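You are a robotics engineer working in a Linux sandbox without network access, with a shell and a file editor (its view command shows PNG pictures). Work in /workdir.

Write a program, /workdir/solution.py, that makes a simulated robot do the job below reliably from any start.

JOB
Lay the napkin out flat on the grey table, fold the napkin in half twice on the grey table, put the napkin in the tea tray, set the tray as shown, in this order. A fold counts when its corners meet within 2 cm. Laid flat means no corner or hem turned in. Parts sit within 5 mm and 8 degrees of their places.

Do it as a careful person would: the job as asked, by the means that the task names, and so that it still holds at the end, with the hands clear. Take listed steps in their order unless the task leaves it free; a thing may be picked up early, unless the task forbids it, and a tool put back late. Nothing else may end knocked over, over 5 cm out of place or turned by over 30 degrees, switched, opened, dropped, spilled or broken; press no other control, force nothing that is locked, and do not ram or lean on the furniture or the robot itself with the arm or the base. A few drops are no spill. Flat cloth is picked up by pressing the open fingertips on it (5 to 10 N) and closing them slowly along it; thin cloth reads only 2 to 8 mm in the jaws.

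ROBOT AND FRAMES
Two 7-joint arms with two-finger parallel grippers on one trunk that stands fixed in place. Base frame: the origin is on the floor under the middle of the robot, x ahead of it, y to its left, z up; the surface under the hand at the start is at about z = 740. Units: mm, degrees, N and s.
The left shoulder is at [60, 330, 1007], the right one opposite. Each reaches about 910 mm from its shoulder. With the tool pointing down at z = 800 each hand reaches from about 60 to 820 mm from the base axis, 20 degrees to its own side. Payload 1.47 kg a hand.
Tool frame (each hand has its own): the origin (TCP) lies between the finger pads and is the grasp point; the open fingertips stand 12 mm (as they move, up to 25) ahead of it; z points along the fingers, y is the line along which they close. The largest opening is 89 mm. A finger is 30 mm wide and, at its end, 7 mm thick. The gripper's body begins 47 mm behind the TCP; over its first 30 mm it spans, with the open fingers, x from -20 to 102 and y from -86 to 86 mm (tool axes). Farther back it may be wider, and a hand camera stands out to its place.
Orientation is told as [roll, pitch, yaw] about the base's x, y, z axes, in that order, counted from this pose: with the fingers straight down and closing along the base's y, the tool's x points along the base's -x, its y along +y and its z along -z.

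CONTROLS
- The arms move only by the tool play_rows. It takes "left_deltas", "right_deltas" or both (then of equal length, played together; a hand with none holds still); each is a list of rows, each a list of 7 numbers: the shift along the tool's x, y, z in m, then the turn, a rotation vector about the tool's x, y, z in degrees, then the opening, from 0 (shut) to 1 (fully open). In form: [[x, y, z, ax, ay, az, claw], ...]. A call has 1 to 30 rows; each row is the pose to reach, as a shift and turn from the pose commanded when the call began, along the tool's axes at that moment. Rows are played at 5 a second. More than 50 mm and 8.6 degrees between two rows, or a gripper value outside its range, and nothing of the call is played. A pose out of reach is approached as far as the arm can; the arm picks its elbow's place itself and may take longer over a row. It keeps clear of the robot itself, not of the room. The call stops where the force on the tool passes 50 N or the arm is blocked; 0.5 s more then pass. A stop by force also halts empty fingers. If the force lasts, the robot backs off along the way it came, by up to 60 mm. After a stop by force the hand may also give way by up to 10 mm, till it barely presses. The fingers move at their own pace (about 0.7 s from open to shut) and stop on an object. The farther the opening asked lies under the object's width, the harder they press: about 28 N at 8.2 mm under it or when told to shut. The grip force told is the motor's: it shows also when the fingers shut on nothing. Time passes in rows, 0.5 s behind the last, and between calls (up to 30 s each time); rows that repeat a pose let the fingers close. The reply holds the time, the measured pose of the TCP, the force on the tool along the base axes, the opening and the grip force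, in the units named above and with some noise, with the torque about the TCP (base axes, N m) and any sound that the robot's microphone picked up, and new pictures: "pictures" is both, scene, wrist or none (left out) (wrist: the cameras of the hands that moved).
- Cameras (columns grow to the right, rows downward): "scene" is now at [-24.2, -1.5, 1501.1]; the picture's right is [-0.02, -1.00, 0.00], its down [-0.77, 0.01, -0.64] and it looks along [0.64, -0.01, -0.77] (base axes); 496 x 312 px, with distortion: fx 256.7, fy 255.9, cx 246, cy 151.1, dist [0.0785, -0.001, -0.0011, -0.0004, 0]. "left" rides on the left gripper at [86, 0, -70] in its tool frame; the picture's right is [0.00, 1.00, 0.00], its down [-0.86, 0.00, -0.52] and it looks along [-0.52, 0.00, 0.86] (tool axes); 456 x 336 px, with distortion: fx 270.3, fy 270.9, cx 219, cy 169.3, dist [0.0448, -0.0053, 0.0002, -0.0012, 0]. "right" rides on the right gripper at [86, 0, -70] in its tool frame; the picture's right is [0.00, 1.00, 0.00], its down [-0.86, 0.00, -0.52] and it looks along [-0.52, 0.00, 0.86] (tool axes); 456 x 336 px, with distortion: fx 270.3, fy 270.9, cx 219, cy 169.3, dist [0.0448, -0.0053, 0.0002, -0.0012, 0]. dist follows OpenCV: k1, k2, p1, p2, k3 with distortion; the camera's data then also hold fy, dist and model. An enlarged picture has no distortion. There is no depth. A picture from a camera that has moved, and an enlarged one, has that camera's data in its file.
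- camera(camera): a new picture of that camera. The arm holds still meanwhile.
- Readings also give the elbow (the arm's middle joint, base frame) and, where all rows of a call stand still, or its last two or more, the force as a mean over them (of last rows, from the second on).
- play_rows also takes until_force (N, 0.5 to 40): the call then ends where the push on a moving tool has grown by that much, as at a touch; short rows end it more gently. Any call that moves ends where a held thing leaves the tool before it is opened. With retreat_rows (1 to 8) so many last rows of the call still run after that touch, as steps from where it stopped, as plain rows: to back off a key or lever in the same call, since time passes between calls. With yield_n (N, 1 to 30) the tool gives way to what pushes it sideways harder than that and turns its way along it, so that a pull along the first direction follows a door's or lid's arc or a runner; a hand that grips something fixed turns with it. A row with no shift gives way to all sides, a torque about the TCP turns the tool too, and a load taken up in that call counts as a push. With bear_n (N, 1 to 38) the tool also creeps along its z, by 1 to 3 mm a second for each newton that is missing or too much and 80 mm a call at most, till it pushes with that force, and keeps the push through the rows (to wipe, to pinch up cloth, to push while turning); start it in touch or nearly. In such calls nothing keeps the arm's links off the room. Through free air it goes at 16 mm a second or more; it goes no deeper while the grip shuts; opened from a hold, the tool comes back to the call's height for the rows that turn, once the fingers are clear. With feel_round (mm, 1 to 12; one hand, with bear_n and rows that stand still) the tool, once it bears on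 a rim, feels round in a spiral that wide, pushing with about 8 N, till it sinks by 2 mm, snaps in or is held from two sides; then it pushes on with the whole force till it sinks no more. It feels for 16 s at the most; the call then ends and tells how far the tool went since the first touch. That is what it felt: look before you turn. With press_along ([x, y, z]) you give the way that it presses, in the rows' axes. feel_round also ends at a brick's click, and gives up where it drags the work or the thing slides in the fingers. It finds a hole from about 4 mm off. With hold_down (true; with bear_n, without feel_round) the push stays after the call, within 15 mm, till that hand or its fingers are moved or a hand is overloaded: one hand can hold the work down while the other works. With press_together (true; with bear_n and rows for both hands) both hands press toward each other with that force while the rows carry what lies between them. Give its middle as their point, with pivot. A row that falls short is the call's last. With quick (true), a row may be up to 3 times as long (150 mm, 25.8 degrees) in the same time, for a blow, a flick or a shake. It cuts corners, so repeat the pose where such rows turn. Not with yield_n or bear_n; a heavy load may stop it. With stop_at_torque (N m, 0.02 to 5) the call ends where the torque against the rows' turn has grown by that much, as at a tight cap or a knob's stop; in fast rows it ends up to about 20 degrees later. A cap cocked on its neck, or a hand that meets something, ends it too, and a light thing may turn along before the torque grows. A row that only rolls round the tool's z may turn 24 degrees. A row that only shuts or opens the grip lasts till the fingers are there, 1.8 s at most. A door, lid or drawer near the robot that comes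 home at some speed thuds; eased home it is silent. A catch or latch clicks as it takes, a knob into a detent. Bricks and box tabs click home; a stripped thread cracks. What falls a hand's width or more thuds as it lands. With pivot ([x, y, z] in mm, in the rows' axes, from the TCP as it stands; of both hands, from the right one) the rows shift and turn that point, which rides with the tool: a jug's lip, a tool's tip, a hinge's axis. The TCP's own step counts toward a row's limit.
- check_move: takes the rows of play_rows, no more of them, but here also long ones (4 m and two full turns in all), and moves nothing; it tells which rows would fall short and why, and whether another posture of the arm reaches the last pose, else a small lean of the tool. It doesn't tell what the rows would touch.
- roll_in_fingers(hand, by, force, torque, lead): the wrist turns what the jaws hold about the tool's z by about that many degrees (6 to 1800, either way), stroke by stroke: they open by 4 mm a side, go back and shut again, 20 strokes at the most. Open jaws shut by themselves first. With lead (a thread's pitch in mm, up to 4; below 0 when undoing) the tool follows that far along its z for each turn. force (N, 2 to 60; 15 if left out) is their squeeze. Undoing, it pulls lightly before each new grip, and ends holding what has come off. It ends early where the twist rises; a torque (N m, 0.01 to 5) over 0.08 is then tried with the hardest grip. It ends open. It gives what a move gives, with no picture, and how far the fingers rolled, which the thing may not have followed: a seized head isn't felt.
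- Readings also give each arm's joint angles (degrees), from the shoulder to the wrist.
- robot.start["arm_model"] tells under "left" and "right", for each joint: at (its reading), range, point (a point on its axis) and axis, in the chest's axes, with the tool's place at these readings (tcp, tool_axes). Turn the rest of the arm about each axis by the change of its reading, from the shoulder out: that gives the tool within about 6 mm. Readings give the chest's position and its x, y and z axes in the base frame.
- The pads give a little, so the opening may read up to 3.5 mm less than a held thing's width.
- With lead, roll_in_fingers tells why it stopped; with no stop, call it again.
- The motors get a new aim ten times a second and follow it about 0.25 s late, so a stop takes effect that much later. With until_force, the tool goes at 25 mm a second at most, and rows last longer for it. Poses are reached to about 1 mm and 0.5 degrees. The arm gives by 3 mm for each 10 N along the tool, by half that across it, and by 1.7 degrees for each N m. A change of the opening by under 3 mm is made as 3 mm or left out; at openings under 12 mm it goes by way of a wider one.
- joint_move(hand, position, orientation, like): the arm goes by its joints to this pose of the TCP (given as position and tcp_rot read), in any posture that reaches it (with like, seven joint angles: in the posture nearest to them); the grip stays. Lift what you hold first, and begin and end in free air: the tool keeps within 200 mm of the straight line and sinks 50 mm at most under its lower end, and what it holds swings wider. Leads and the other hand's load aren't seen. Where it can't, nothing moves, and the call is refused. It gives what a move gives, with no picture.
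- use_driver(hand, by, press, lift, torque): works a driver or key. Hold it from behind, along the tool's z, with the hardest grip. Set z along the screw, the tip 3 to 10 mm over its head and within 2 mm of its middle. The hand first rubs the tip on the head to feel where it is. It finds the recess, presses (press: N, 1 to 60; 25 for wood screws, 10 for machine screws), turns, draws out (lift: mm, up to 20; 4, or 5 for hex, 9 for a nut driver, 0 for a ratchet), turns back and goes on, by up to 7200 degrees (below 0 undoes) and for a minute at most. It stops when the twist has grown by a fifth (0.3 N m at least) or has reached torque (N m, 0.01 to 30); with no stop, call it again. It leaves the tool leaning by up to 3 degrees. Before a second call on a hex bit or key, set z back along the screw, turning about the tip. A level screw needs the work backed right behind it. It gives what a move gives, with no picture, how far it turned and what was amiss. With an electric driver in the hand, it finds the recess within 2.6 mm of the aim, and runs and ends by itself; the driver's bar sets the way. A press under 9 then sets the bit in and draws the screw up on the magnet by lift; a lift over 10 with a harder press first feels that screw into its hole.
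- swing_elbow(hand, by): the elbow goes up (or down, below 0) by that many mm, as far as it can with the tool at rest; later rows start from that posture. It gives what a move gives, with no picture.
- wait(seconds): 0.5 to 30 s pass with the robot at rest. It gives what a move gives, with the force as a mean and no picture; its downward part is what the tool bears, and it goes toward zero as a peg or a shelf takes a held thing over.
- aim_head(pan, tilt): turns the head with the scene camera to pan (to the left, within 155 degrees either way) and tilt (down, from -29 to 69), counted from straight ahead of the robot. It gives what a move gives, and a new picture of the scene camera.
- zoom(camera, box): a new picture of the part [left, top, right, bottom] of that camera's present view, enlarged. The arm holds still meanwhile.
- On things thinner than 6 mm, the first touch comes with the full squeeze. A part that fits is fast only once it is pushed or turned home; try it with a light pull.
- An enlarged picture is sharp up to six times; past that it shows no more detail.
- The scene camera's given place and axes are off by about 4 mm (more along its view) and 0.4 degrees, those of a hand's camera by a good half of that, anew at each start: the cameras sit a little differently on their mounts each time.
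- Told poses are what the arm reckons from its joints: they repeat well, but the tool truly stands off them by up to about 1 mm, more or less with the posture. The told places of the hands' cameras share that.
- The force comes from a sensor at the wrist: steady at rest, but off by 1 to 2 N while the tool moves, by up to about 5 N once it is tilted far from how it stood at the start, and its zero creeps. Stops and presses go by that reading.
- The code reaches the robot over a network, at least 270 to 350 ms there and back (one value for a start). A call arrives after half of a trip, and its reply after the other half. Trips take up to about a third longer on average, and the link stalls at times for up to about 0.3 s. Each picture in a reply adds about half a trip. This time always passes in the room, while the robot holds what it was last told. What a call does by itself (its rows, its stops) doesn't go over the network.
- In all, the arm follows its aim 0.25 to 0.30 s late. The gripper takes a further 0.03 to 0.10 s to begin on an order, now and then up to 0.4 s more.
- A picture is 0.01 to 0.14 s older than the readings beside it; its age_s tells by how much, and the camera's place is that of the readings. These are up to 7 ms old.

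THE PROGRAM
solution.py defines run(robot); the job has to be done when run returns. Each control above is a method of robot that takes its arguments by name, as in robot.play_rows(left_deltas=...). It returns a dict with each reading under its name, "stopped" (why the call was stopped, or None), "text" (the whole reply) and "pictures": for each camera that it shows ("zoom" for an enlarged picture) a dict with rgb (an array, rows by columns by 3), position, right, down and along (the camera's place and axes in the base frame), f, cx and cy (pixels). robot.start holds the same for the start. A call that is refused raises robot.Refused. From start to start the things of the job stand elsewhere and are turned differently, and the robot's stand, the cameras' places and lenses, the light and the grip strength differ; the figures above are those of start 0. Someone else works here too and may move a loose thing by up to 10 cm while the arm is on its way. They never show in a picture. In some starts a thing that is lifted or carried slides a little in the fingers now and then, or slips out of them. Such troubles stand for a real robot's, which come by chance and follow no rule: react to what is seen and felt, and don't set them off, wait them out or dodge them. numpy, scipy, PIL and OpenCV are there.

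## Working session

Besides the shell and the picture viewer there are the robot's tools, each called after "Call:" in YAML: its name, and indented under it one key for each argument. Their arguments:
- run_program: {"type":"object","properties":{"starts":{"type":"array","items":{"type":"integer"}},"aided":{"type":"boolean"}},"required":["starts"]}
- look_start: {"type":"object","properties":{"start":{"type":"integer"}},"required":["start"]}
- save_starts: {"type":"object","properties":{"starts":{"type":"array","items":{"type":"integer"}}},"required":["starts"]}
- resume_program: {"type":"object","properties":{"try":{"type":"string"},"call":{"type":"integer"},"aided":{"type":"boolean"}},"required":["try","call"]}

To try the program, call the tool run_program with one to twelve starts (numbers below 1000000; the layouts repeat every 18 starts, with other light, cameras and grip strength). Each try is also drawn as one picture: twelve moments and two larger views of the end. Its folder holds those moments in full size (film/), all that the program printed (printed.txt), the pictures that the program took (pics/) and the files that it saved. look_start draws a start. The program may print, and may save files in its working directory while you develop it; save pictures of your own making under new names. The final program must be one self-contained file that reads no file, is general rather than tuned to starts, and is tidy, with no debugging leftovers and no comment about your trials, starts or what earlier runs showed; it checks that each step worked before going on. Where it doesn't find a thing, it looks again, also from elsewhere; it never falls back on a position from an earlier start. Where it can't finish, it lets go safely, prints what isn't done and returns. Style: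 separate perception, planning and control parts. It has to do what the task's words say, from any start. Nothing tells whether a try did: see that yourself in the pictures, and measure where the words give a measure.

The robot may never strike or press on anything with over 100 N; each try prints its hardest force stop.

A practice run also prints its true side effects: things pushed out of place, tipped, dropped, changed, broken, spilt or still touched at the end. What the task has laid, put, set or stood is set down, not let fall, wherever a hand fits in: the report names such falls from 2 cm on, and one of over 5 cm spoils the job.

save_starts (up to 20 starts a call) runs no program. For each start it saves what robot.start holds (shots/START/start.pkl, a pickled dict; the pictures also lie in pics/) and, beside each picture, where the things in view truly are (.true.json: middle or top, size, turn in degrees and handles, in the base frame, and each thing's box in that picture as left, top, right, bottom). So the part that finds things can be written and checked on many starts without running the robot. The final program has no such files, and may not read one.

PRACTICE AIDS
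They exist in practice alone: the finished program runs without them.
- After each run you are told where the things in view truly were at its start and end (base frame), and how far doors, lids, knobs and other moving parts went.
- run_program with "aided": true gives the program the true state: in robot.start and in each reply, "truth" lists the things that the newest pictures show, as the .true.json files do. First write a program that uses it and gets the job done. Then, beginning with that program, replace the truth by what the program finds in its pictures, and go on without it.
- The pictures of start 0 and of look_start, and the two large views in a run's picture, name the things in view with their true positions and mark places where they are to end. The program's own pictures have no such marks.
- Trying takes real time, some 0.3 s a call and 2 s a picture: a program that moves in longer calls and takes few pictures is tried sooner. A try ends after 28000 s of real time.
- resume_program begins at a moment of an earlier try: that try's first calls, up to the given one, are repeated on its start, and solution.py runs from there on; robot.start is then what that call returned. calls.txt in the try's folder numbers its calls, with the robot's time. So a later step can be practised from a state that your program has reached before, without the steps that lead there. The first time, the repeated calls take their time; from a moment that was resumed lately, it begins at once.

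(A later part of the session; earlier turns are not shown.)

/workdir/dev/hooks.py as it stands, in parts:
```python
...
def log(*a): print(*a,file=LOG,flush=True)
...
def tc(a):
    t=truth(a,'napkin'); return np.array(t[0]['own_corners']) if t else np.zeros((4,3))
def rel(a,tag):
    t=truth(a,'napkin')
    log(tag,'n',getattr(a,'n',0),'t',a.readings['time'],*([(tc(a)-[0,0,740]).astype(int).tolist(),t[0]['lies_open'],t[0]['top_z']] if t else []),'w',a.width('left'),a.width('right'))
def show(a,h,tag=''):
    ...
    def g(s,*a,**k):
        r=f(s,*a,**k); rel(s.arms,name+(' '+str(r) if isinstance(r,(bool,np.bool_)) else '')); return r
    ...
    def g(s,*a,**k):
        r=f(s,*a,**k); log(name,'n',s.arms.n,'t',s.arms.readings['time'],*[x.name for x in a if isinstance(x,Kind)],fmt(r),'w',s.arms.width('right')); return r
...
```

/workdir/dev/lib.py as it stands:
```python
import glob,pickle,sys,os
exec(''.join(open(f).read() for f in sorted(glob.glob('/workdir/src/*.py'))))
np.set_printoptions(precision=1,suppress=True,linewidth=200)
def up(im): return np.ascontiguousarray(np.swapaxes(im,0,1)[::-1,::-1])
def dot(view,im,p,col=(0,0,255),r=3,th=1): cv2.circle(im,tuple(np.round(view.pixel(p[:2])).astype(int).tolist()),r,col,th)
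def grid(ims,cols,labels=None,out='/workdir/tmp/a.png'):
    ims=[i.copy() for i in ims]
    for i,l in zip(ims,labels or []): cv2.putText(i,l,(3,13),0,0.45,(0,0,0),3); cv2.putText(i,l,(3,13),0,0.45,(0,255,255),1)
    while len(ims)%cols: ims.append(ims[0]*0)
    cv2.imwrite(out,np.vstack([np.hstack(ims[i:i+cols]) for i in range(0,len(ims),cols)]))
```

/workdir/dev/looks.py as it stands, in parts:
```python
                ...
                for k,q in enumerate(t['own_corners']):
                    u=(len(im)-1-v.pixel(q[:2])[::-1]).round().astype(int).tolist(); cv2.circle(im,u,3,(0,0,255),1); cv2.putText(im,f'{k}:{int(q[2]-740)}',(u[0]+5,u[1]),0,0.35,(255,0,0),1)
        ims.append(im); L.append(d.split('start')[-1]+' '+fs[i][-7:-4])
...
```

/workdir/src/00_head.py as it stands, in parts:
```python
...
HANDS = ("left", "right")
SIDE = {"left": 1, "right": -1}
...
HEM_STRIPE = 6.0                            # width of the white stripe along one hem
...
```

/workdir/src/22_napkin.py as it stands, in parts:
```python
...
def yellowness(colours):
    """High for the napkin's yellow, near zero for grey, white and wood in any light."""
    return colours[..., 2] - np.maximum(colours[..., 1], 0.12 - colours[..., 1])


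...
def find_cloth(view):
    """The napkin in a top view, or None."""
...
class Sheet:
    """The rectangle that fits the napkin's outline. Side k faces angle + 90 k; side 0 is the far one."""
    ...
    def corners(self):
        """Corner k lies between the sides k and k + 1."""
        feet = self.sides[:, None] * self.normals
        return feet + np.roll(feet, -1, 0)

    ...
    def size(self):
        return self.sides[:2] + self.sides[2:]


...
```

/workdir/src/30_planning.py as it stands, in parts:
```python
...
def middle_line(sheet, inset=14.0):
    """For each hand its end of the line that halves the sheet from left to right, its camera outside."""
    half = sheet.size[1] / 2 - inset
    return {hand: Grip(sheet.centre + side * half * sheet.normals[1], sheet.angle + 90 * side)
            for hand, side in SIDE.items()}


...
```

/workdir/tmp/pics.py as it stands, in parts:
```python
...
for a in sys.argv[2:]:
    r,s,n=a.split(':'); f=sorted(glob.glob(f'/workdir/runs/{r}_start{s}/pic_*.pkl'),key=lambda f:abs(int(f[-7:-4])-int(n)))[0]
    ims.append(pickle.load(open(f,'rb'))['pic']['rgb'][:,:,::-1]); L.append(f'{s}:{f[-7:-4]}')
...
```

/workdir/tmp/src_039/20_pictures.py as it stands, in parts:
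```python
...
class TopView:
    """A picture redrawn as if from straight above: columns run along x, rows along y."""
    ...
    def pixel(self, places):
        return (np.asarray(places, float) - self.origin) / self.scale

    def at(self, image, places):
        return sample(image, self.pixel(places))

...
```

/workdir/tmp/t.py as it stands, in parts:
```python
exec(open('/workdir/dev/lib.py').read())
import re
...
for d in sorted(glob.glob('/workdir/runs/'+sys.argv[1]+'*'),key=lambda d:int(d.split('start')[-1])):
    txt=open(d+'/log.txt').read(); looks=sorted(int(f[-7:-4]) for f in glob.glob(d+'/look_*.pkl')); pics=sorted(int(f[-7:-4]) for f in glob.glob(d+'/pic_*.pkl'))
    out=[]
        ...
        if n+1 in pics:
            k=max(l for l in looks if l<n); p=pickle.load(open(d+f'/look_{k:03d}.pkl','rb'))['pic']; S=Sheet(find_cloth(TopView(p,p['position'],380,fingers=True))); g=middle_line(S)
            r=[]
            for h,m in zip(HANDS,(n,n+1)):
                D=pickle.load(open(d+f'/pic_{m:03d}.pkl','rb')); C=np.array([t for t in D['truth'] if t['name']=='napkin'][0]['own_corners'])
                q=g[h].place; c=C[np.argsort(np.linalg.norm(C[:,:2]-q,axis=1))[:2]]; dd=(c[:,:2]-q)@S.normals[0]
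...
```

View /workdir/tmp/a.png

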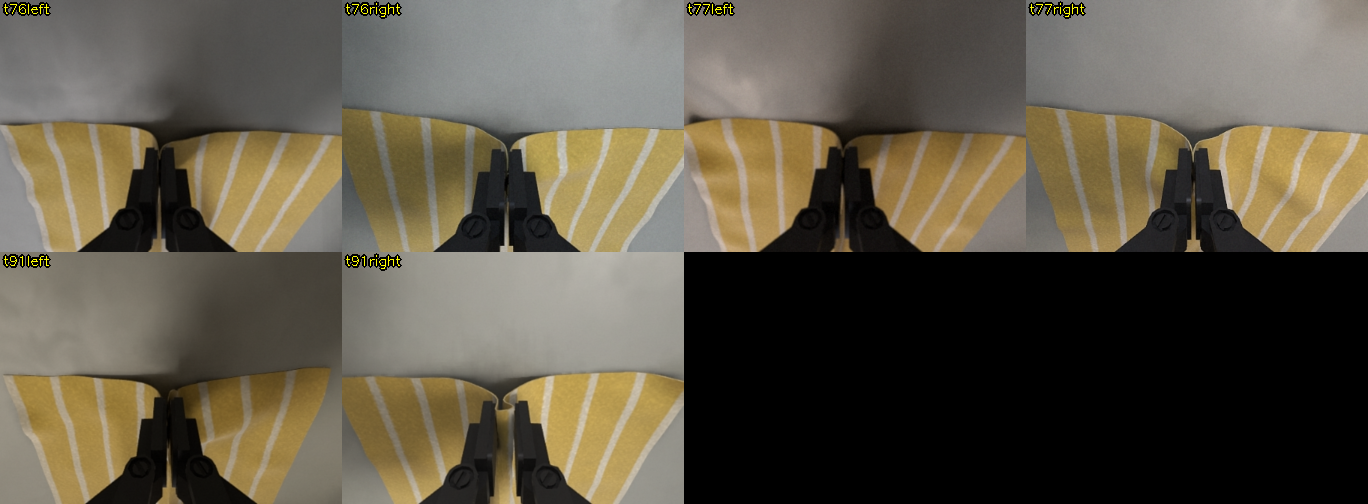

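```bash
cd /workdir && cat > dev/at.py <<'E'
exec(open('/workdir/dev/lib.py').read())
import re
# at.py cols scale RUN:START:TAG[:back] ...   the look before a log tag
ims=[];L=[]
for a in sys.argv[3:]:
    r,s,tag,*b=a.split(':'); d=f'/workdir/runs/{r}_start{s}'; t=open(d+'/log.txt').read(); t=t[:t.index('\n'+tag)] if tag!='END' else t
    fs=sorted(glob.glob(d+'/look_*.pkl')); n=int(re.findall(r'look n (\d+)',t)[-1]) if tag!='END' else int(fs[-1][-7:-4]); f=fs[fs.index(d+f'/look_{n:03d}.pkl')-int(b[0] if b else 0)]
    D=pickle.load(open(f,'rb')); p=D['pic']; T=[t for t in D['truth'] or [] if t['name']=='napkin']; sc=float(sys.argv[2])
    c=T[0]['centre'] if T else find_cloth(TopView(p,p['position'],380,fingers=True)).centre
    v=TopView(p,c,190,sc); im=up(v.rgb[:,:,::-1].copy())
    for k,q in enumerate(T[0]['own_corners'] if T else []):
        u=(len(im)-1-v.pixel(q[:2])[::-1]).round().astype(int).tolist(); cv2.circle(im,u,3,(0,0,255),1); cv2.putText(im,f'{k}:{int(q[2]-740)}',(u[0]+5,u[1]),0,0.35,(255,0,0),1)
    ims.append(im); L.append(f'{s} {tag} {f[-7:-4]}')
grid(ims,int(sys.argv[1]),L)
E
python3 dev/at.py 4 1.15 042:76:GAPS1:1 042:76:GAPS1 042:91:GAPS1:1 042:91:GAPS1 042:96:GAPS1 042:80:GAPS1 042:82:FLAT 042:80:GAPS2
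```

```text
(no output)
```

View /workdir/tmp/a.png

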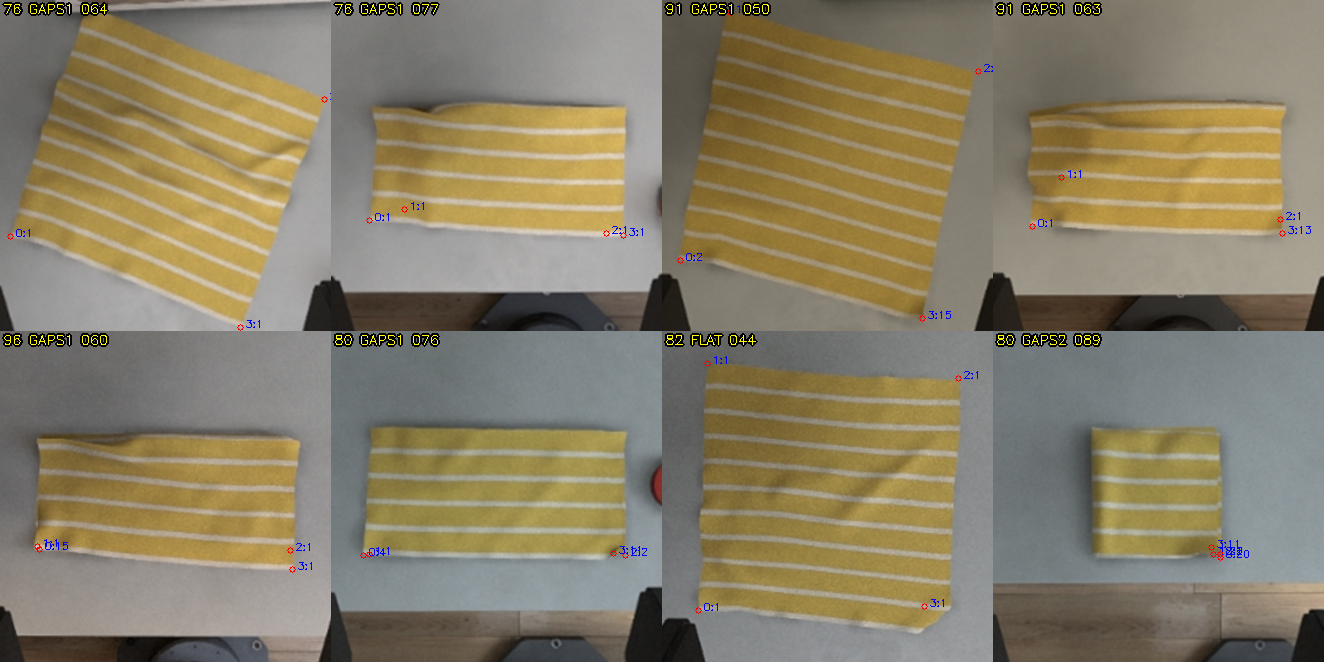

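```bash
cd /workdir && cat > tmp/t2.py <<'E'
exec(open('/workdir/dev/lib.py').read())
def blunt(S,outline):
    out=[]
    for k in range(4):
        c=S.corners[k]; u=(c-outline)@S.normals[[k,(k+1)%4]].T
        ends=[]
        for i in (0,1):
            on=(u[:,1-i]>32)&(u[:,1-i]<75)&(u[:,i]<28)
            ends.append(np.median(u[on,i]) if on.any() else 30)
        out.append(((u.sum(1)).min()-sum(ends))/2**.5)
    return np.array(out)
R=[]
for f in sorted(glob.glob('/workdir/runs/0[34][492]_*/look_*.pkl')):
    D=pickle.load(open(f,'rb')); T=[t for t in D.get('truth') or [] if t['name']=='napkin']
    if not T or T[0]['lies_open']<0.9: continue
    p=D['pic']; c=find_cloth(TopView(p,p['position'],380,fingers=True)); S=Sheet(c); C=np.array(T[0]['own_corners'])
    if S.worst_gap>13 or S.size.min()<278: continue
    d=np.linalg.norm(S.corners[:,None]-C[None,:,:2],axis=2).min(1)
    R.append((round(d.max()),round(blunt(S,c.outline).max(),1),round(S.worst_gap,1),f[15:-4].replace('start','').replace('/look',''),int(C[:,2].max()-740)))
R.sort(); print(len(R)); print([r for r in R if r[0]>15]); print(sorted([r for r in R if r[0]<=15],key=lambda r:-r[1])[:12])
E
python3 tmp/t2.py | sed 's/np.float64//g; s/, /,/g'
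cat > tmp/t3.py <<'E'
exec(open('/workdir/dev/lib.py').read())
def ov(picture, place, sheet, inward, lanes):
    view = TopView(picture, place, 200)
    runs = np.arange(45.0, 170.0)
    yellow = yellowness(view.tones); ends=[]
    for way in (1,-1):
        places = place + np.multiply.outer(lanes, inward)[:, None] + np.multiply.outer(way*runs, sheet.normals[0])
        y=view.at(yellow,places); seen=view.at(view.seen*1.0,places)>0.5
        cloth=ndimage.binary_closing(np.pad(y>np.percentile(y[:,:50],70)/2,((0,0),(20,20))),np.ones((1,13)))[:,20:-20]
        first=cloth.argmax(1); last=[f+np.argmin(r[f:]) for f,r in zip(first,cloth)]
        ends.append([runs[l] if s[l+2 if l<122 else l] else np.nan for l,s in zip(last,seen)])
    return np.subtract(*ends)+HEM_STRIPE * {0: 1, 2: -1}.get(sheet.white_side, 0)
rows=[]
for d in sorted(glob.glob('/workdir/runs/042*')):
    looks=sorted(int(f[-7:-4]) for f in glob.glob(d+'/look_*.pkl')); pics=sorted(int(f[-7:-4]) for f in glob.glob(d+'/pic_*.pkl'))
    for n in pics:
        if n+1 in pics:
            k=max(l for l in looks if l<n); p=pickle.load(open(d+f'/look_{k:03d}.pkl','rb'))['pic']; S=Sheet(find_cloth(TopView(p,p['position'],380,fingers=True))); g=middle_line(S); r=''
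            for h,m in zip(HANDS,(n,n+1)):
                D=pickle.load(open(d+f'/pic_{m:03d}.pkl','rb')); C=np.array([t for t in D['truth'] if t['name']=='napkin'][0]['own_corners'])
                q=g[h].place; c=C[np.argsort(np.linalg.norm(C[:,:2]-q,axis=1))[:2]]; dd=(c[:,:2]-q)@S.normals[0]
                r+=f" T{dd.sum()+(np.sign(dd)*(c[:,2]-741)*0.3).sum():4.0f} "+' '.join(f'{v:3.0f}' for v in ov(D['pic'],q,S,-SIDE[h]*S.normals[1],np.arange(0.,70,12)))+' |'
            print(d[-3:],r)
E
python3 tmp/t3.py
```

```text
147
[(18,(5.0),(10.5),'42_77_038',14),(18,(6.9),(11.5),'39_68_043',1),(20,(10.1),(10.0),'34_6_038',14),(20,(13.5),(10.8),'42_92_042',6),(23,(15.1),(9.4),'34_2_040',5),(24,(10.2),(10.8),'34_2_023',1),(25,(11.2),(12.3),'42_92_025',1),(33,(14.2),(10.7),'42_82_050',1),(33,(14.4),(10.4),'42_82_046',1),(34,(14.1),(10.4),'34_10_042',8),(34,(14.2),(10.3),'34_5_112',11),(35,(14.4),(10.2),'42_82_044',1),(36,(14.0),(10.3),'42_82_048',1),(37,(17.0),(11.3),'34_5_072',11),(41,(16.9),(12.3),'34_5_034',15)]
[(13,(15.3),(12.4),'42_99_046',4),(10,(14.8),(11.8),'39_44_039',1),(11,(12.2),(10.0),'34_8_036',2),(7,(7.9),(9.9),'42_96_036',12),(11,(6.8),(9.6),'34_4_044',5),(7,(6.2),(11.3),'39_24_035',2),(14,(6.2),(10.1),'42_91_038',2),(5,(5.9),(6.0),'42_75_025',6),(6,(5.9),(8.8),'42_99_025',1),(9,(5.8),(6.8),'42_80_061',10),(10,(5.8),(6.2),'42_80_063',10),(9,(5.3),(5.9),'42_80_057',10)]
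102  T  -2  -6  -6  -3  -1   0  -1 | T  15 -68 -67 -66  14  13  13 |
102  T  -1  -4  -5  -4  -2  -2  -3 | T   5   4   6   7   5   5   6 |
107  T   1   7   7   5   4   2   0 | T   5 nan   1   1  -1  -3   0 |
t72  T  -1  -6 nan -82   0   1   0 | T   1 nan -88 -88 -89 -89 nan |
t72  T  -1   3   5   5   5   7   8 | T  14 -71 -71 -72 nan  10  11 |
t72  T  -0   3   4   4   5   6   4 | T   0 nan  -1  -1   0   0   1 |
t75  T  -4 nan nan   1   0   0  -1 | T   1 -83 -84 nan  -4  -3  -2 |
t76  T  32 -64 -65 -64 nan  29  26 | T -22  -6 nan -13 -10  -7  -5 |
t76  T -12  -6  -4  -1   1   0   2 | T   2 nan -84 -84 -83 nan   4 |
t77  T  36 -64 -66 -68  27  24  19 | T -31 nan  64  65 -25 -22 -19 |
t77  T  19 nan  21  20  19  19  18 | T  19 -67 -67 -67 nan  14  15 |
t77  T   2   6   7   7   5   6   8 | T  19 -65 -66 nan  12  11  11 |
t77  T   9 nan  12  13  11  11  13 | T  20 -66 -67 -68  14  14  13 |
t77  T  16 nan  19  17  16  18  17 | T  18 -67 -68 nan  12  13  13 |
t80  T   3 nan  76   1   3   3   3 | T   9  -2 -79 -80 -81 nan   5 |
t82  T  -1  -6 nan   4   6   5   3 | T  31 -78 -86 -86 -86   0   0 |
t91  T  -1   4   5   4   3   5   4 | T  -4 nan nan  -1   1   2   4 |
t92  T  -2  -1   1   0  -3   0  -1 | T   1  -5  -4  -3  -3  -3  -3 |
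t96  T  -2   0   1  -1  -1  -1  -2 | T -12 -83 nan  -4  -3  -3  -4 |
t99  T  -2   3   3   3   2   3   4 | T  -1 -73 nan   3   3   3   3 |
```

```bash
cd /workdir && wc -l src/*.py dev/*.py && cat src/00_head.py src/10_geometry.py src/20_pictures.py
```

```text
   36 src/00_head.py
  137 src/10_geometry.py
  130 src/20_pictures.py
  149 src/22_napkin.py
  182 src/24_tea_set.py
   76 src/30_planning.py
   36 src/32_tea_plan.py
  125 src/40_control.py
  238 src/50_napkin_steps.py
  178 src/52_tray_steps.py
   14 dev/at.py
  205 dev/base.py
   60 dev/e030.py
   17 dev/e1.py
   12 dev/e_tray.py
   12 dev/heaps.py
   82 dev/hooks.py
   13 dev/ik.py
   10 dev/lib.py
   16 dev/looks.py
   15 dev/mont.py
    6 dev/pics.py
    5 dev/zooms.py
 1754 total
"""Lay a napkin flat, fold it twice, put it in the tea tray and set the tray.

Parts: geometry, perception, planning, control, and the steps of the job.
Lengths are in mm, angles in degrees, places in the robot's base frame.
"""
from collections import namedtuple
from contextlib import suppress
from functools import partial

import cv2
import numpy as np
from scipy import ndimage, optimize
from scipy.spatial.transform import Rotation

HANDS = ("left", "right")
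SIDE = {"left": 1, "right": -1}
SHOULDER = {"left": np.array([60.0, 330.0, 1007.0]), "right": np.array([60.0, -330.0, 1007.0])}
HAND_CAMERA = np.array([86.0, 0.0, -70.0])  # in the tool's frame
CAMERA_SLANT = 31.0                         # between the hand camera's view and the fingers
FULL_OPEN = 88.8
TABLE = 740.0                               # height of the table's top
NAPKIN = 294.0                              # side of the napkin
HEM_STRIPE = 6.0                            # width of the white stripe along one hem
CORNERS = np.array([(1, 1), (-1, 1), (-1, -1), (1, -1)])
TRAY_SIZE = (230.0, 320.0)
TRAY_FLOOR = 5.0                            # over the table


class Failed(Exception):
    """A step of the job could not be done."""


class Slipped(Failed):
    """What a hand held has left it."""


# ----------------------------------------------------------------------------
# Geometry
#
# A pose is an array [x, y, z, heading, lean_x, lean_y, opening]. The heading is the
# side on which the hand's camera sits, the lean is the way the fingers point away
# from straight down. Poses of this form can be blended linearly.
# ----------------------------------------------------------------------------

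def unit(degrees):
    return np.array([np.cos(np.radians(degrees)), np.sin(np.radians(degrees))])


def azimuth(v):
    return float(np.degrees(np.arctan2(v[1], v[0])))


def wrap(degrees, around=0.0):
    return (degrees - around + 180.0) % 360.0 - 180.0 + around


def distance(a, b):
    return float(np.linalg.norm(np.asarray(a, float) - b))


def leaning(lean):
    return Rotation.from_rotvec([lean[1], -lean[0], 0.0], degrees=True)


def tool_axes(heading, lean):
    """The tool's x, y and z as the columns of a matrix."""
    turn = leaning(lean) * Rotation.from_euler("z", heading, degrees=True)
    return turn.as_matrix() @ np.diag([1.0, -1.0, -1.0])


def axes_of(pose):
    return tool_axes(pose[3], pose[4:6])


def heading_and_lean(axes):
    along = axes[:, 2]
    lean = np.degrees(np.arctan2(np.hypot(*along[:2]), -along[2])) * unit(azimuth(along))
    return azimuth(leaning(lean).inv().apply(axes[:, 0])), lean


def finger_length(opening):
    """How far the fingertips stand ahead of the TCP: the fingers swing on links."""
    return np.sqrt(62.0 ** 2 - ((opening - 13.0) / 2) ** 2) - 36.8


def tcp_at(point, heading, lean=(0, 0), opening=0.0):
    return np.array([*point, heading, *lean, opening], float)


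def pinch_at(point, heading, lean=(0, 0), opening=0.0):
    """The pose in which the fingertips, once shut, meet at the point."""
    return tcp_at(point - tool_axes(heading, lean)[:, 2] * finger_length(0.0), heading, lean, opening)


def tips_at(point, heading, lean=(0, 0), opening=0.0):
    """The pose with the fingertips on either side of the point, their lowest edge at its height."""
    axes = tool_axes(heading, lean)
    tcp = point - axes[:, 2] * finger_length(opening)
    tcp[2] += 13.0 * abs(axes[2, 0]) + (opening / 2 + 5.0) * abs(axes[2, 1])
    return tcp_at(tcp, heading, lean, opening)


def lower_finger_at(point, heading, lean, opening):
    """The pose of a leaning tool with the inner edge of its lower fingertip at the point."""
    axes = tool_axes(heading, lean)
    upward = axes[:, 1] * np.sign(axes[2, 1])
    return tcp_at(point + upward * opening / 2 - axes[:, 2] * finger_length(opening), heading, lean, opening)


def camera_at(point, heading):
    """The pose in which the hand's camera is at the point and looks straight down."""
    lean = CAMERA_SLANT * unit(heading)
    return tcp_at(point - tool_axes(heading, lean) @ HAND_CAMERA, heading, lean, FULL_OPEN)


def over_table(xy, height):
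    return np.array([xy[0], xy[1], TABLE + height])


def shifted(pose, by):
    return pose + np.r_[by, 0, 0, 0, 0]


def opened(pose, opening):
    return np.r_[pose[:6], opening]


def lean_to_reach(hand, point, spare=15.0):
    """The least lean, away from the shoulder, with which the fingertips reach the point."""
    out = point[:2] - SHOULDER[hand][:2]
    for degrees in range(61):
        cos, sin = unit(degrees)
        wrist = (np.hypot(*out) - 76 * cos - 272 * sin, point[2] + 272 * cos - 76 * sin - SHOULDER[hand][2])
        if np.hypot(*wrist) < 648.0 - spare:
            break
    return degrees * unit(azimuth(out))


def lean_back(hand, point, most):
    """The lean that points the fingers back towards the robot by as much as the reach allows, up to most."""
    for degrees in np.arange(-most, 1.0, 2.5):
        wrist = point - tool_axes(0, (degrees, 0))[:, 2] * 272 - SHOULDER[hand]
        if np.linalg.norm(wrist) < 648.0 + 76 * np.cos(np.radians(degrees)) - 20:
            return np.array([degrees, 0.0])
    return lean_to_reach(hand, point)


def arm_span(hand, pose):
    """How far the wrist is from the shoulder: the arm works well between 250 and 620."""
    along = axes_of(pose)[:, 2]
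    wrist = pose[:3] - 247 * along - SHOULDER[hand]
    aside = np.linalg.norm(np.cross(wrist, along))
    return float(np.hypot(wrist @ along, aside - 76))


def hand_balls(pose):
    """Centres and radii of balls that wrap the fingers, the gripper, its camera and the wrist."""
    half = pose[6] / 2
    balls = [(92, 0, -78, 26), (62, 0, -110, 16), (-55, 0, -150, 25), (0, 0, -170, 48), (0, 0, -220, 52),
             (0, 0, -265, 55)]
    for side in (-1, 1):
        balls += [(0, side * (half + 4), 8, 18), (0, side * (half + 22), -40, 26), (0, side * 28, -80, 42),
                  (0, side * 28, -125, 42)]
    balls = np.array(balls, float)
    return pose[:3] + balls[:, :3] @ axes_of(pose).T, balls[:, 3]


def gap_between(pose, other):
    (centres, radii), (other_centres, other_radii) = hand_balls(pose), hand_balls(other)
    spans = np.linalg.norm(centres[:, None] - other_centres[None], axis=2)
    return float((spans - radii[:, None] - other_radii[None]).min())


# ----------------------------------------------------------------------------
# Perception: pictures and the table
# ----------------------------------------------------------------------------

def project(picture, points):
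    """Pixel places of points given in the base frame."""
    rays = np.asarray(points, float) - picture["position"]
    depth = np.maximum(rays @ picture["along"], 1e-3)
    x, y = rays @ picture["right"] / depth, rays @ picture["down"] / depth
    k1, k2, p1, p2, k3 = picture.get("dist", (0,) * 5)
    r2 = np.minimum(x * x + y * y, 4.0)
    gain = 1 + r2 * (k1 + r2 * (k2 + r2 * k3))
    x, y = (x * gain + 2 * p1 * x * y + p2 * (r2 + 2 * x * x), y * gain + p1 * (r2 + 2 * y * y) + 2 * p2 * x * y)
    return np.stack([picture["cx"] + picture["f"] * x, picture["cy"] + picture.get("fy", picture["f"]) * y], -1)


def sample(image, pixels):
    """The image's values at any array of pixel places."""
    coordinates = [pixels[..., 1], pixels[..., 0]]
    if image.ndim == 2:
        return ndimage.map_coordinates(image, coordinates, output=float, order=1, mode="nearest")
    return np.stack([sample(image[..., k], pixels) for k in range(image.shape[2])], -1)


def tones(rgb):
    """Logarithms of brightness, red over green and green over blue: shade shifts only the first."""
    red, green, blue = np.moveaxis(np.log(np.asarray(rgb, np.float32) + 4), -1, 0)
    return np.stack([green, red - green, green - blue], -1)


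def disc(radius):
    return cv2.getStructuringElement(cv2.MORPH_ELLIPSE, (2 * int(radius) + 1,) * 2)


def grown(mask, by):
    """The mask grown, or shrunk for a negative number, by so many pixels."""
    return (cv2.dilate if by > 0 else cv2.erode)(mask.astype(np.uint8), disc(abs(by))) > 0


def blobs(mask, least_area=1):
    """The mask's connected pieces, the largest first."""
    count, labels, stats, _ = cv2.connectedComponentsWithStats(mask.astype(np.uint8))
    areas = stats[:, cv2.CC_STAT_AREA]
    return [labels == k for k in sorted(range(1, count), key=lambda k: -areas[k]) if areas[k] >= least_area]


def fit_line(along, across, tolerance):
    """Offset and slope of the line through most of the points, and the share of them on it."""
    slopes = np.linspace(-0.12, 0.12, 49)
    misses = [np.median(abs(across - s * along - np.median(across - s * along))) for s in slopes]
    slope = slopes[int(np.argmin(misses))]
    offset = np.median(across - slope * along)
    for _ in range(3):
        near = abs(across - offset - slope * along) < tolerance
        if near.sum() > 5:
            slope, offset = np.polyfit(along[near], across[near], 1)
    return offset, slope, near.mean()


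class TopView:
    """A picture redrawn as if from straight above: columns run along x, rows along y."""

    def __init__(self, picture, centre, half, scale=1.0, height=TABLE, fingers=False):
        self.picture, self.scale, self.height = picture, scale, height
        self.origin = np.asarray(centre[:2], float) - half
        steps = np.arange(0, 2 * half, scale)
        self.x, self.y = np.meshgrid(self.origin[0] + steps, self.origin[1] + steps)
        pixels = project(picture, np.stack([self.x, self.y, np.full_like(self.x, height)], -1)).astype(np.float32)
        column, row = pixels[..., 0], pixels[..., 1]
        rows, columns = picture["rgb"].shape[:2]
        self.seen = (column > 1) & (column < columns - 2) & (row > 1) & (row < rows - 2)
        self.rgb = cv2.remap(picture["rgb"], column, row, cv2.INTER_CUBIC, borderMode=cv2.BORDER_REPLICATE)
        self.tones = tones(cv2.GaussianBlur(self.rgb.astype(np.float32), (0, 0), 0.8))
        if fingers:
            beside = (row > 0.6 * rows) & (abs(column - picture["cx"]) > 0.16 * columns)
            black = (self.tones[..., 0] < np.median(self.tones[..., 0][self.seen]) - 0.6) & (self.tones[..., 1] < 0.25)
            self.seen &= ~grown(beside & black, 5 / scale)

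    def place(self, pixels):
        return self.origin + np.asarray(pixels, float) * self.scale

    def pixel(self, places):
        return (np.asarray(places, float) - self.origin) / self.scale

    def at(self, image, places):
        return sample(image, self.pixel(places))

    def places(self, mask):
        return np.stack([self.x[mask], self.y[mask]], 1)


class Edge(namedtuple("Edge", "offset slope")):
    """An edge of the table: x as a function of y for the near one, y of x for the left one."""

    def __call__(self, along):
        return self.offset + self.slope * along


def find_edge(view, inside, cloth, side):
    """The first long straight step in colour, going from a point on the table to its near or left side."""
    arrange = (lambda a: a[:, ::-1]) if side == "near" else (lambda a: np.swapaxes(a, 0, 1))
    outward, along = (view.x, view.y) if side == "near" else (view.y, view.x)
    start = inside[0 if side == "near" else 1]
    outward, along = arrange(outward)[0], arrange(along)[:, 0]
    colours = ndimage.gaussian_filter(arrange(view.tones) * [1.0, 2.0, 2.0], (2, 0, 0))
    step = np.linalg.norm(ndimage.gaussian_filter1d(colours, 1.5, axis=1, order=1), axis=2) / view.scale
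    usable = arrange(grown(view.seen, -4) & ~grown(cloth, 14 / view.scale))
    strong = ndimage.maximum_filter1d(step > 0.035, 5, axis=1) & usable
    first = int(np.argmin(abs(outward - start)))
    rows = np.arange(len(along))
    best = []
    for slope in np.linspace(-0.1, 0.1, 21):
        columns = np.arange(len(outward))[None] + np.round(slope * (rows - rows.mean())).astype(int)[:, None]
        columns = np.clip(columns, 0, len(outward) - 1)
        hits = strong[rows[:, None], columns].sum(0) * view.scale
        room = usable[rows[:, None], columns].sum(0) * view.scale
        best += [(k, hits[k], columns[:, k]) for k in np.flatnonzero((hits > 120) & (hits > 0.55 * room)) if k > first]
    if not best:
        return None
    nearest = min(k for k, _, _ in best)
    line = max((c for c in best if c[0] < nearest + 16 / view.scale), key=lambda c: c[1])[2]
    points = []
    for row in np.flatnonzero(strong[rows, line]):
        window = np.arange(max(line[row] - 5, 0), min(line[row] + 6, len(outward)))
        weights = np.maximum(step[row, window] - 0.6 * step[row, window].max(), 0)
        points.append((along[row], np.average(outward[window], weights=weights + 1e-9)))
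    offset, slope, _ = fit_line(*np.transpose(points), 1.5)
    return Edge(offset, slope)
```

```bash
cd /workdir && cat src/22_napkin.py src/30_planning.py
```

```text
# ----------------------------------------------------------------------------
# Perception: the napkin
# ----------------------------------------------------------------------------

Room = namedtuple("Room", "near far right left")  # the free part of the table


def yellowness(colours):
    """High for the napkin's yellow, near zero for grey, white and wood in any light."""
    return colours[..., 2] - np.maximum(colours[..., 1], 0.12 - colours[..., 1])


class Cloth:
    """The napkin as it lies in a top view."""

    def __init__(self, view, mask, yellow):
        self.view, self.mask, self.yellow = view, mask, yellow
        self.area = mask.sum() * view.scale ** 2
        self.centre = view.places(mask).mean(0)
        self.whole = not (grown(mask, 3) & ~view.seen).any()
        contour = max(cv2.findContours(mask.astype(np.uint8), cv2.RETR_EXTERNAL, cv2.CHAIN_APPROX_NONE)[0], key=len)
        points = view.place(contour[:, 0])
        if cv2.contourArea(contour, oriented=True) < 0:
            points = points[::-1]
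        run = np.r_[0, np.cumsum(np.linalg.norm(np.diff(points, axis=0), axis=1))]
        # The outline runs anticlockwise in steps of 2 mm.
        self.outline = np.stack([np.interp(np.arange(0, run[-1], 2.0), run, points[:, k]) for k in (0, 1)], 1)

    def across_stripes(self, places, blur=8.0):
        """The direction across the stripes at each place."""
        inner = grown(self.mask, -4 / self.view.scale)
        slope_y, slope_x = np.gradient(cv2.GaussianBlur(self.yellow, (0, 0), 1.0 / self.view.scale))
        doubled = [cv2.GaussianBlur(part * inner, (0, 0), blur / self.view.scale)
                   for part in (slope_x ** 2 - slope_y ** 2, 2 * slope_x * slope_y)]
        angle = np.arctan2(self.view.at(doubled[1], places), self.view.at(doubled[0], places)) / 2
        return np.stack([np.cos(angle), np.sin(angle)], -1)

    def tangents(self, reach=5):
        chords = np.roll(self.outline, -reach, 0) - np.roll(self.outline, reach, 0)
        return chords / np.maximum(np.linalg.norm(chords, axis=1, keepdims=True), 1e-6)


def find_cloth(view):
    """The napkin in a top view, or None."""
    yellow = yellowness(view.tones)
    seeds = grown(grown((yellow > 0.22) & view.seen, -2 / view.scale), 8 / view.scale)
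    pieces = blobs(seeds, 3000 / view.scale ** 2)
    if not pieces:
        return None
    around = grown(pieces[0], 30 / view.scale) & ~grown(pieces[0], 6 / view.scale) & view.seen
    ground, cloth = np.median(yellow[around]), np.percentile(yellow[pieces[0]], 65)
    yellow = ((yellow - ground) / (cloth - ground)).astype(np.float32)
    mask = (yellow > 0.45) & grown(pieces[0], 12 / view.scale) & view.seen
    mask = grown(grown(mask, -1 / view.scale), 1 / view.scale)
    mask = grown(grown(mask, 7 / view.scale), -7 / view.scale)
    return Cloth(view, ndimage.binary_fill_holes(blobs(mask)[0]), yellow)


def longest_hem(cloth):
    """The longest stretch of the outline on which the stripes end, and its inward normals."""
    tangents = cloth.tangents()
    inward = tangents[:, ::-1] * [-1, 1]
    across = cloth.across_stripes(cloth.outline + 12 * inward)
    deep = cloth.view.at(cloth.mask.astype(float), cloth.outline + 40 * inward) > 0.5
    score = np.where((abs((across * tangents).sum(1)) > 0.7) & deep, 1.0, -1.5)
    best, total, first = (0.0, 0, 1), 0.0, 0
    for k, value in enumerate(np.tile(score, 2)):
        total, first = (total + value, first) if total > 0 else (value, k)
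        if total > best[0] and k - first < len(score):
            best = (total, first, k + 1)
    stretch = np.arange(best[1], best[2]) % len(score)
    return cloth.outline[stretch], inward[stretch]


class Sheet:
    """The rectangle that fits the napkin's outline. Side k faces angle + 90 k; side 0 is the far one."""

    def __init__(self, cloth):
        outline, tangents = cloth.outline, cloth.tangents(8)
        angles = np.arctan2(tangents[:, 1], tangents[:, 0])
        angle = np.angle(np.exp(4j * angles).sum()) / 4
        for _ in range(3):
            angle = np.angle(np.exp(4j * angles[np.cos(4 * (angles - angle)) > 0.85]).sum() + 1e-6) / 4
        self.angle = float(np.degrees(angle))
        self.normals = np.array([unit(self.angle + 90 * k) for k in range(4)])
        self.sides = np.zeros(4)
        for k, normal in enumerate(self.normals):
            out = outline @ normal
            on_side = (out > out.max() - 25) & (abs(tangents @ normal) < 0.25)
            self.sides[k] = np.median(out[on_side]) if on_side.any() else out.max()
        corner_gaps = np.linalg.norm(outline[None] - self.corners[:, None], axis=2).min(1)
        self.worst_gap = max(corner_gaps.max(), abs((outline @ self.normals.T - self.sides).max(1)).max())
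        self.add_white_hem(cloth)

    def add_white_hem(self, cloth):
        """The yellow outline leaves out a white hem: it lies along the stripes, on the paler side."""
        across = cloth.across_stripes(self.centre[None], 40.0)[0]
        first = int(abs(across @ self.normals[1]) > 0.7)
        paleness = cloth.view.tones[..., 0] + cloth.view.tones[..., 2]
        scores = []
        for k in (first, first + 2):
            hem = np.linspace(self.corners[k - 1], self.corners[k], 30)[3:-3]
            on, beyond = (cloth.view.at(paleness, hem + out * self.normals[k]) for out in (4, 11))
            scores.append(np.median(on - beyond))
        self.white_side = first + 2 * int(scores[1] > scores[0])
        self.sides[self.white_side] += HEM_STRIPE

    @property
    def corners(self):
        """Corner k lies between the sides k and k + 1."""
        feet = self.sides[:, None] * self.normals
        return feet + np.roll(feet, -1, 0)

    @property
    def centre(self):
        return self.corners.mean(0)

    @property
    def size(self):
        return self.sides[:2] + self.sides[2:]


def find_room(cloth):
    """The free part of the table round the napkin, or None if an edge is not in the picture."""
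    view = cloth.view
    near, left = (find_edge(view, cloth.centre, cloth.mask, side) for side in ("near", "left"))
    if near is None or left is None:
        return None
    near = near(cloth.centre[1] - 100)
    left = left(near + 110)
    table = (view.x > near + 10) & (view.x < near + 400) & (view.y < left - 10) & view.seen & ~grown(cloth.mask, 15)
    warmth = view.tones[..., 1] - np.median(view.tones[..., 1][table])
    things = grown(grown(table & (warmth > 0.1) & (view.y < cloth.centre[1] - 150), -4), 4)
    return Room(near, min(near + 385, 850), max(view.y[things].max(initial=-np.inf) + 30, -77), left)


def overlength(picture, place, sheet, inward):
    """By how much more cloth lies on the far side of a pinched place than on its near side, or None."""
    view = TopView(picture, place, 200)
    runs, lanes = np.arange(-165.0, 166.0), np.arange(30.0, 70.0, 4.0)
    places = place + np.multiply.outer(lanes, inward)[:, None] + np.multiply.outer(runs, sheet.normals[0])
    yellow = view.at(yellowness(view.tones), places)
    cloth = yellow > np.percentile(yellow, 75) / 2
    if cloth.any(1).sum() < 5:
        return None
    ends = [runs[row].max() + runs[row].min() for row in cloth if row.any()]
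    return np.median(ends) + HEM_STRIPE * {0: 1, 2: -1}.get(sheet.white_side, 0)


# ----------------------------------------------------------------------------
# Planning: the napkin
# ----------------------------------------------------------------------------

Grip = namedtuple("Grip", "place heading")


def hem_middle(cloth):
    """A place just inside the middle of the longest free hem, heading into the cloth."""
    hem, inward = longest_hem(cloth)
    middle = len(hem) // 2
    heading = azimuth(inward[max(middle - 10, 0):middle + 10].mean(0))
    return Grip(hem[middle] + 22 * unit(heading), wrap(heading, 90))


def within(room, place, margin):
    return np.clip(place, [room.near + margin, room.right + margin], [room.far - margin, room.left - margin])


def corner_towards(cloth, room, direction, inset=38.0):
    """A place to press on, just inside the cloth's farthest point in that direction."""
    tip = cloth.outline[np.argmax(cloth.outline @ unit(direction))]
    place = tip - inset * unit(azimuth(tip - cloth.centre))
    return np.array([max(place[0], room.near + 22), min(place[1], room.left - 22)])


def room_corner(room, direction):
    """How far a corner of the cloth may be drawn in that direction."""
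    ahead, leftward = unit(direction) > 0
    return np.array([room.far - 65 if ahead else room.near + 70, room.left - 40 if leftward else room.right + 35])


def is_open(sheet, slack):
    """Whether the napkin shows its whole square, with no corner or hem turned in."""
    return sheet.worst_gap < 11 and sheet.size.min() > NAPKIN - slack


def has_size(sheet, depth, width):
    return sheet.worst_gap < 30 and (abs(sheet.size - [depth, width]) < 28).all()


def middle_line(sheet, inset=14.0):
    """For each hand its end of the line that halves the sheet from left to right, its camera outside."""
    half = sheet.size[1] / 2 - inset
    return {hand: Grip(sheet.centre + side * half * sheet.normals[1], sheet.angle + 90 * side)
            for hand, side in SIDE.items()}


def ready_to_fold(sheet, room):
    """Whether the sheet lies wholly on the table, where both hands can take it."""
    on_table = sheet.corners[:, 0].min() > room.near and sheet.corners[:, 1].max() < room.left
    reach = distance(middle_line(sheet)["right"].place, SHOULDER["right"][:2])
    return on_table and reach < 700 and abs(sheet.angle) < 20


def folding_place(room):
    return np.array([room.near + 175, room.right + NAPKIN / 2])


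def tow(sheet, centre):
    """Where to press, and where to draw that place to, to bring the sheet square to a new centre."""
    side = int(np.argmax(sheet.normals @ (centre - sheet.centre)))
    out, heading = sheet.size[side % 2] / 2 - 30, 90 * (side % 2)
    return (Grip(sheet.centre + out * sheet.normals[side], heading + sheet.angle),
            Grip(centre + out * unit(90 * side), heading))


def carrying(point, heading, slant, tilt):
    """The pose that holds a hanging pack by its upper edge, which runs along the heading.

    The fingers come in at the slant within the pack's plane; the tilt turns that plane about the edge.
    """
    turn = Rotation.from_rotvec([*tilt * unit(heading), 0], degrees=True).as_matrix()
    return pinch_at(point, *heading_and_lean(turn @ tool_axes(heading, slant * unit(heading))))
```

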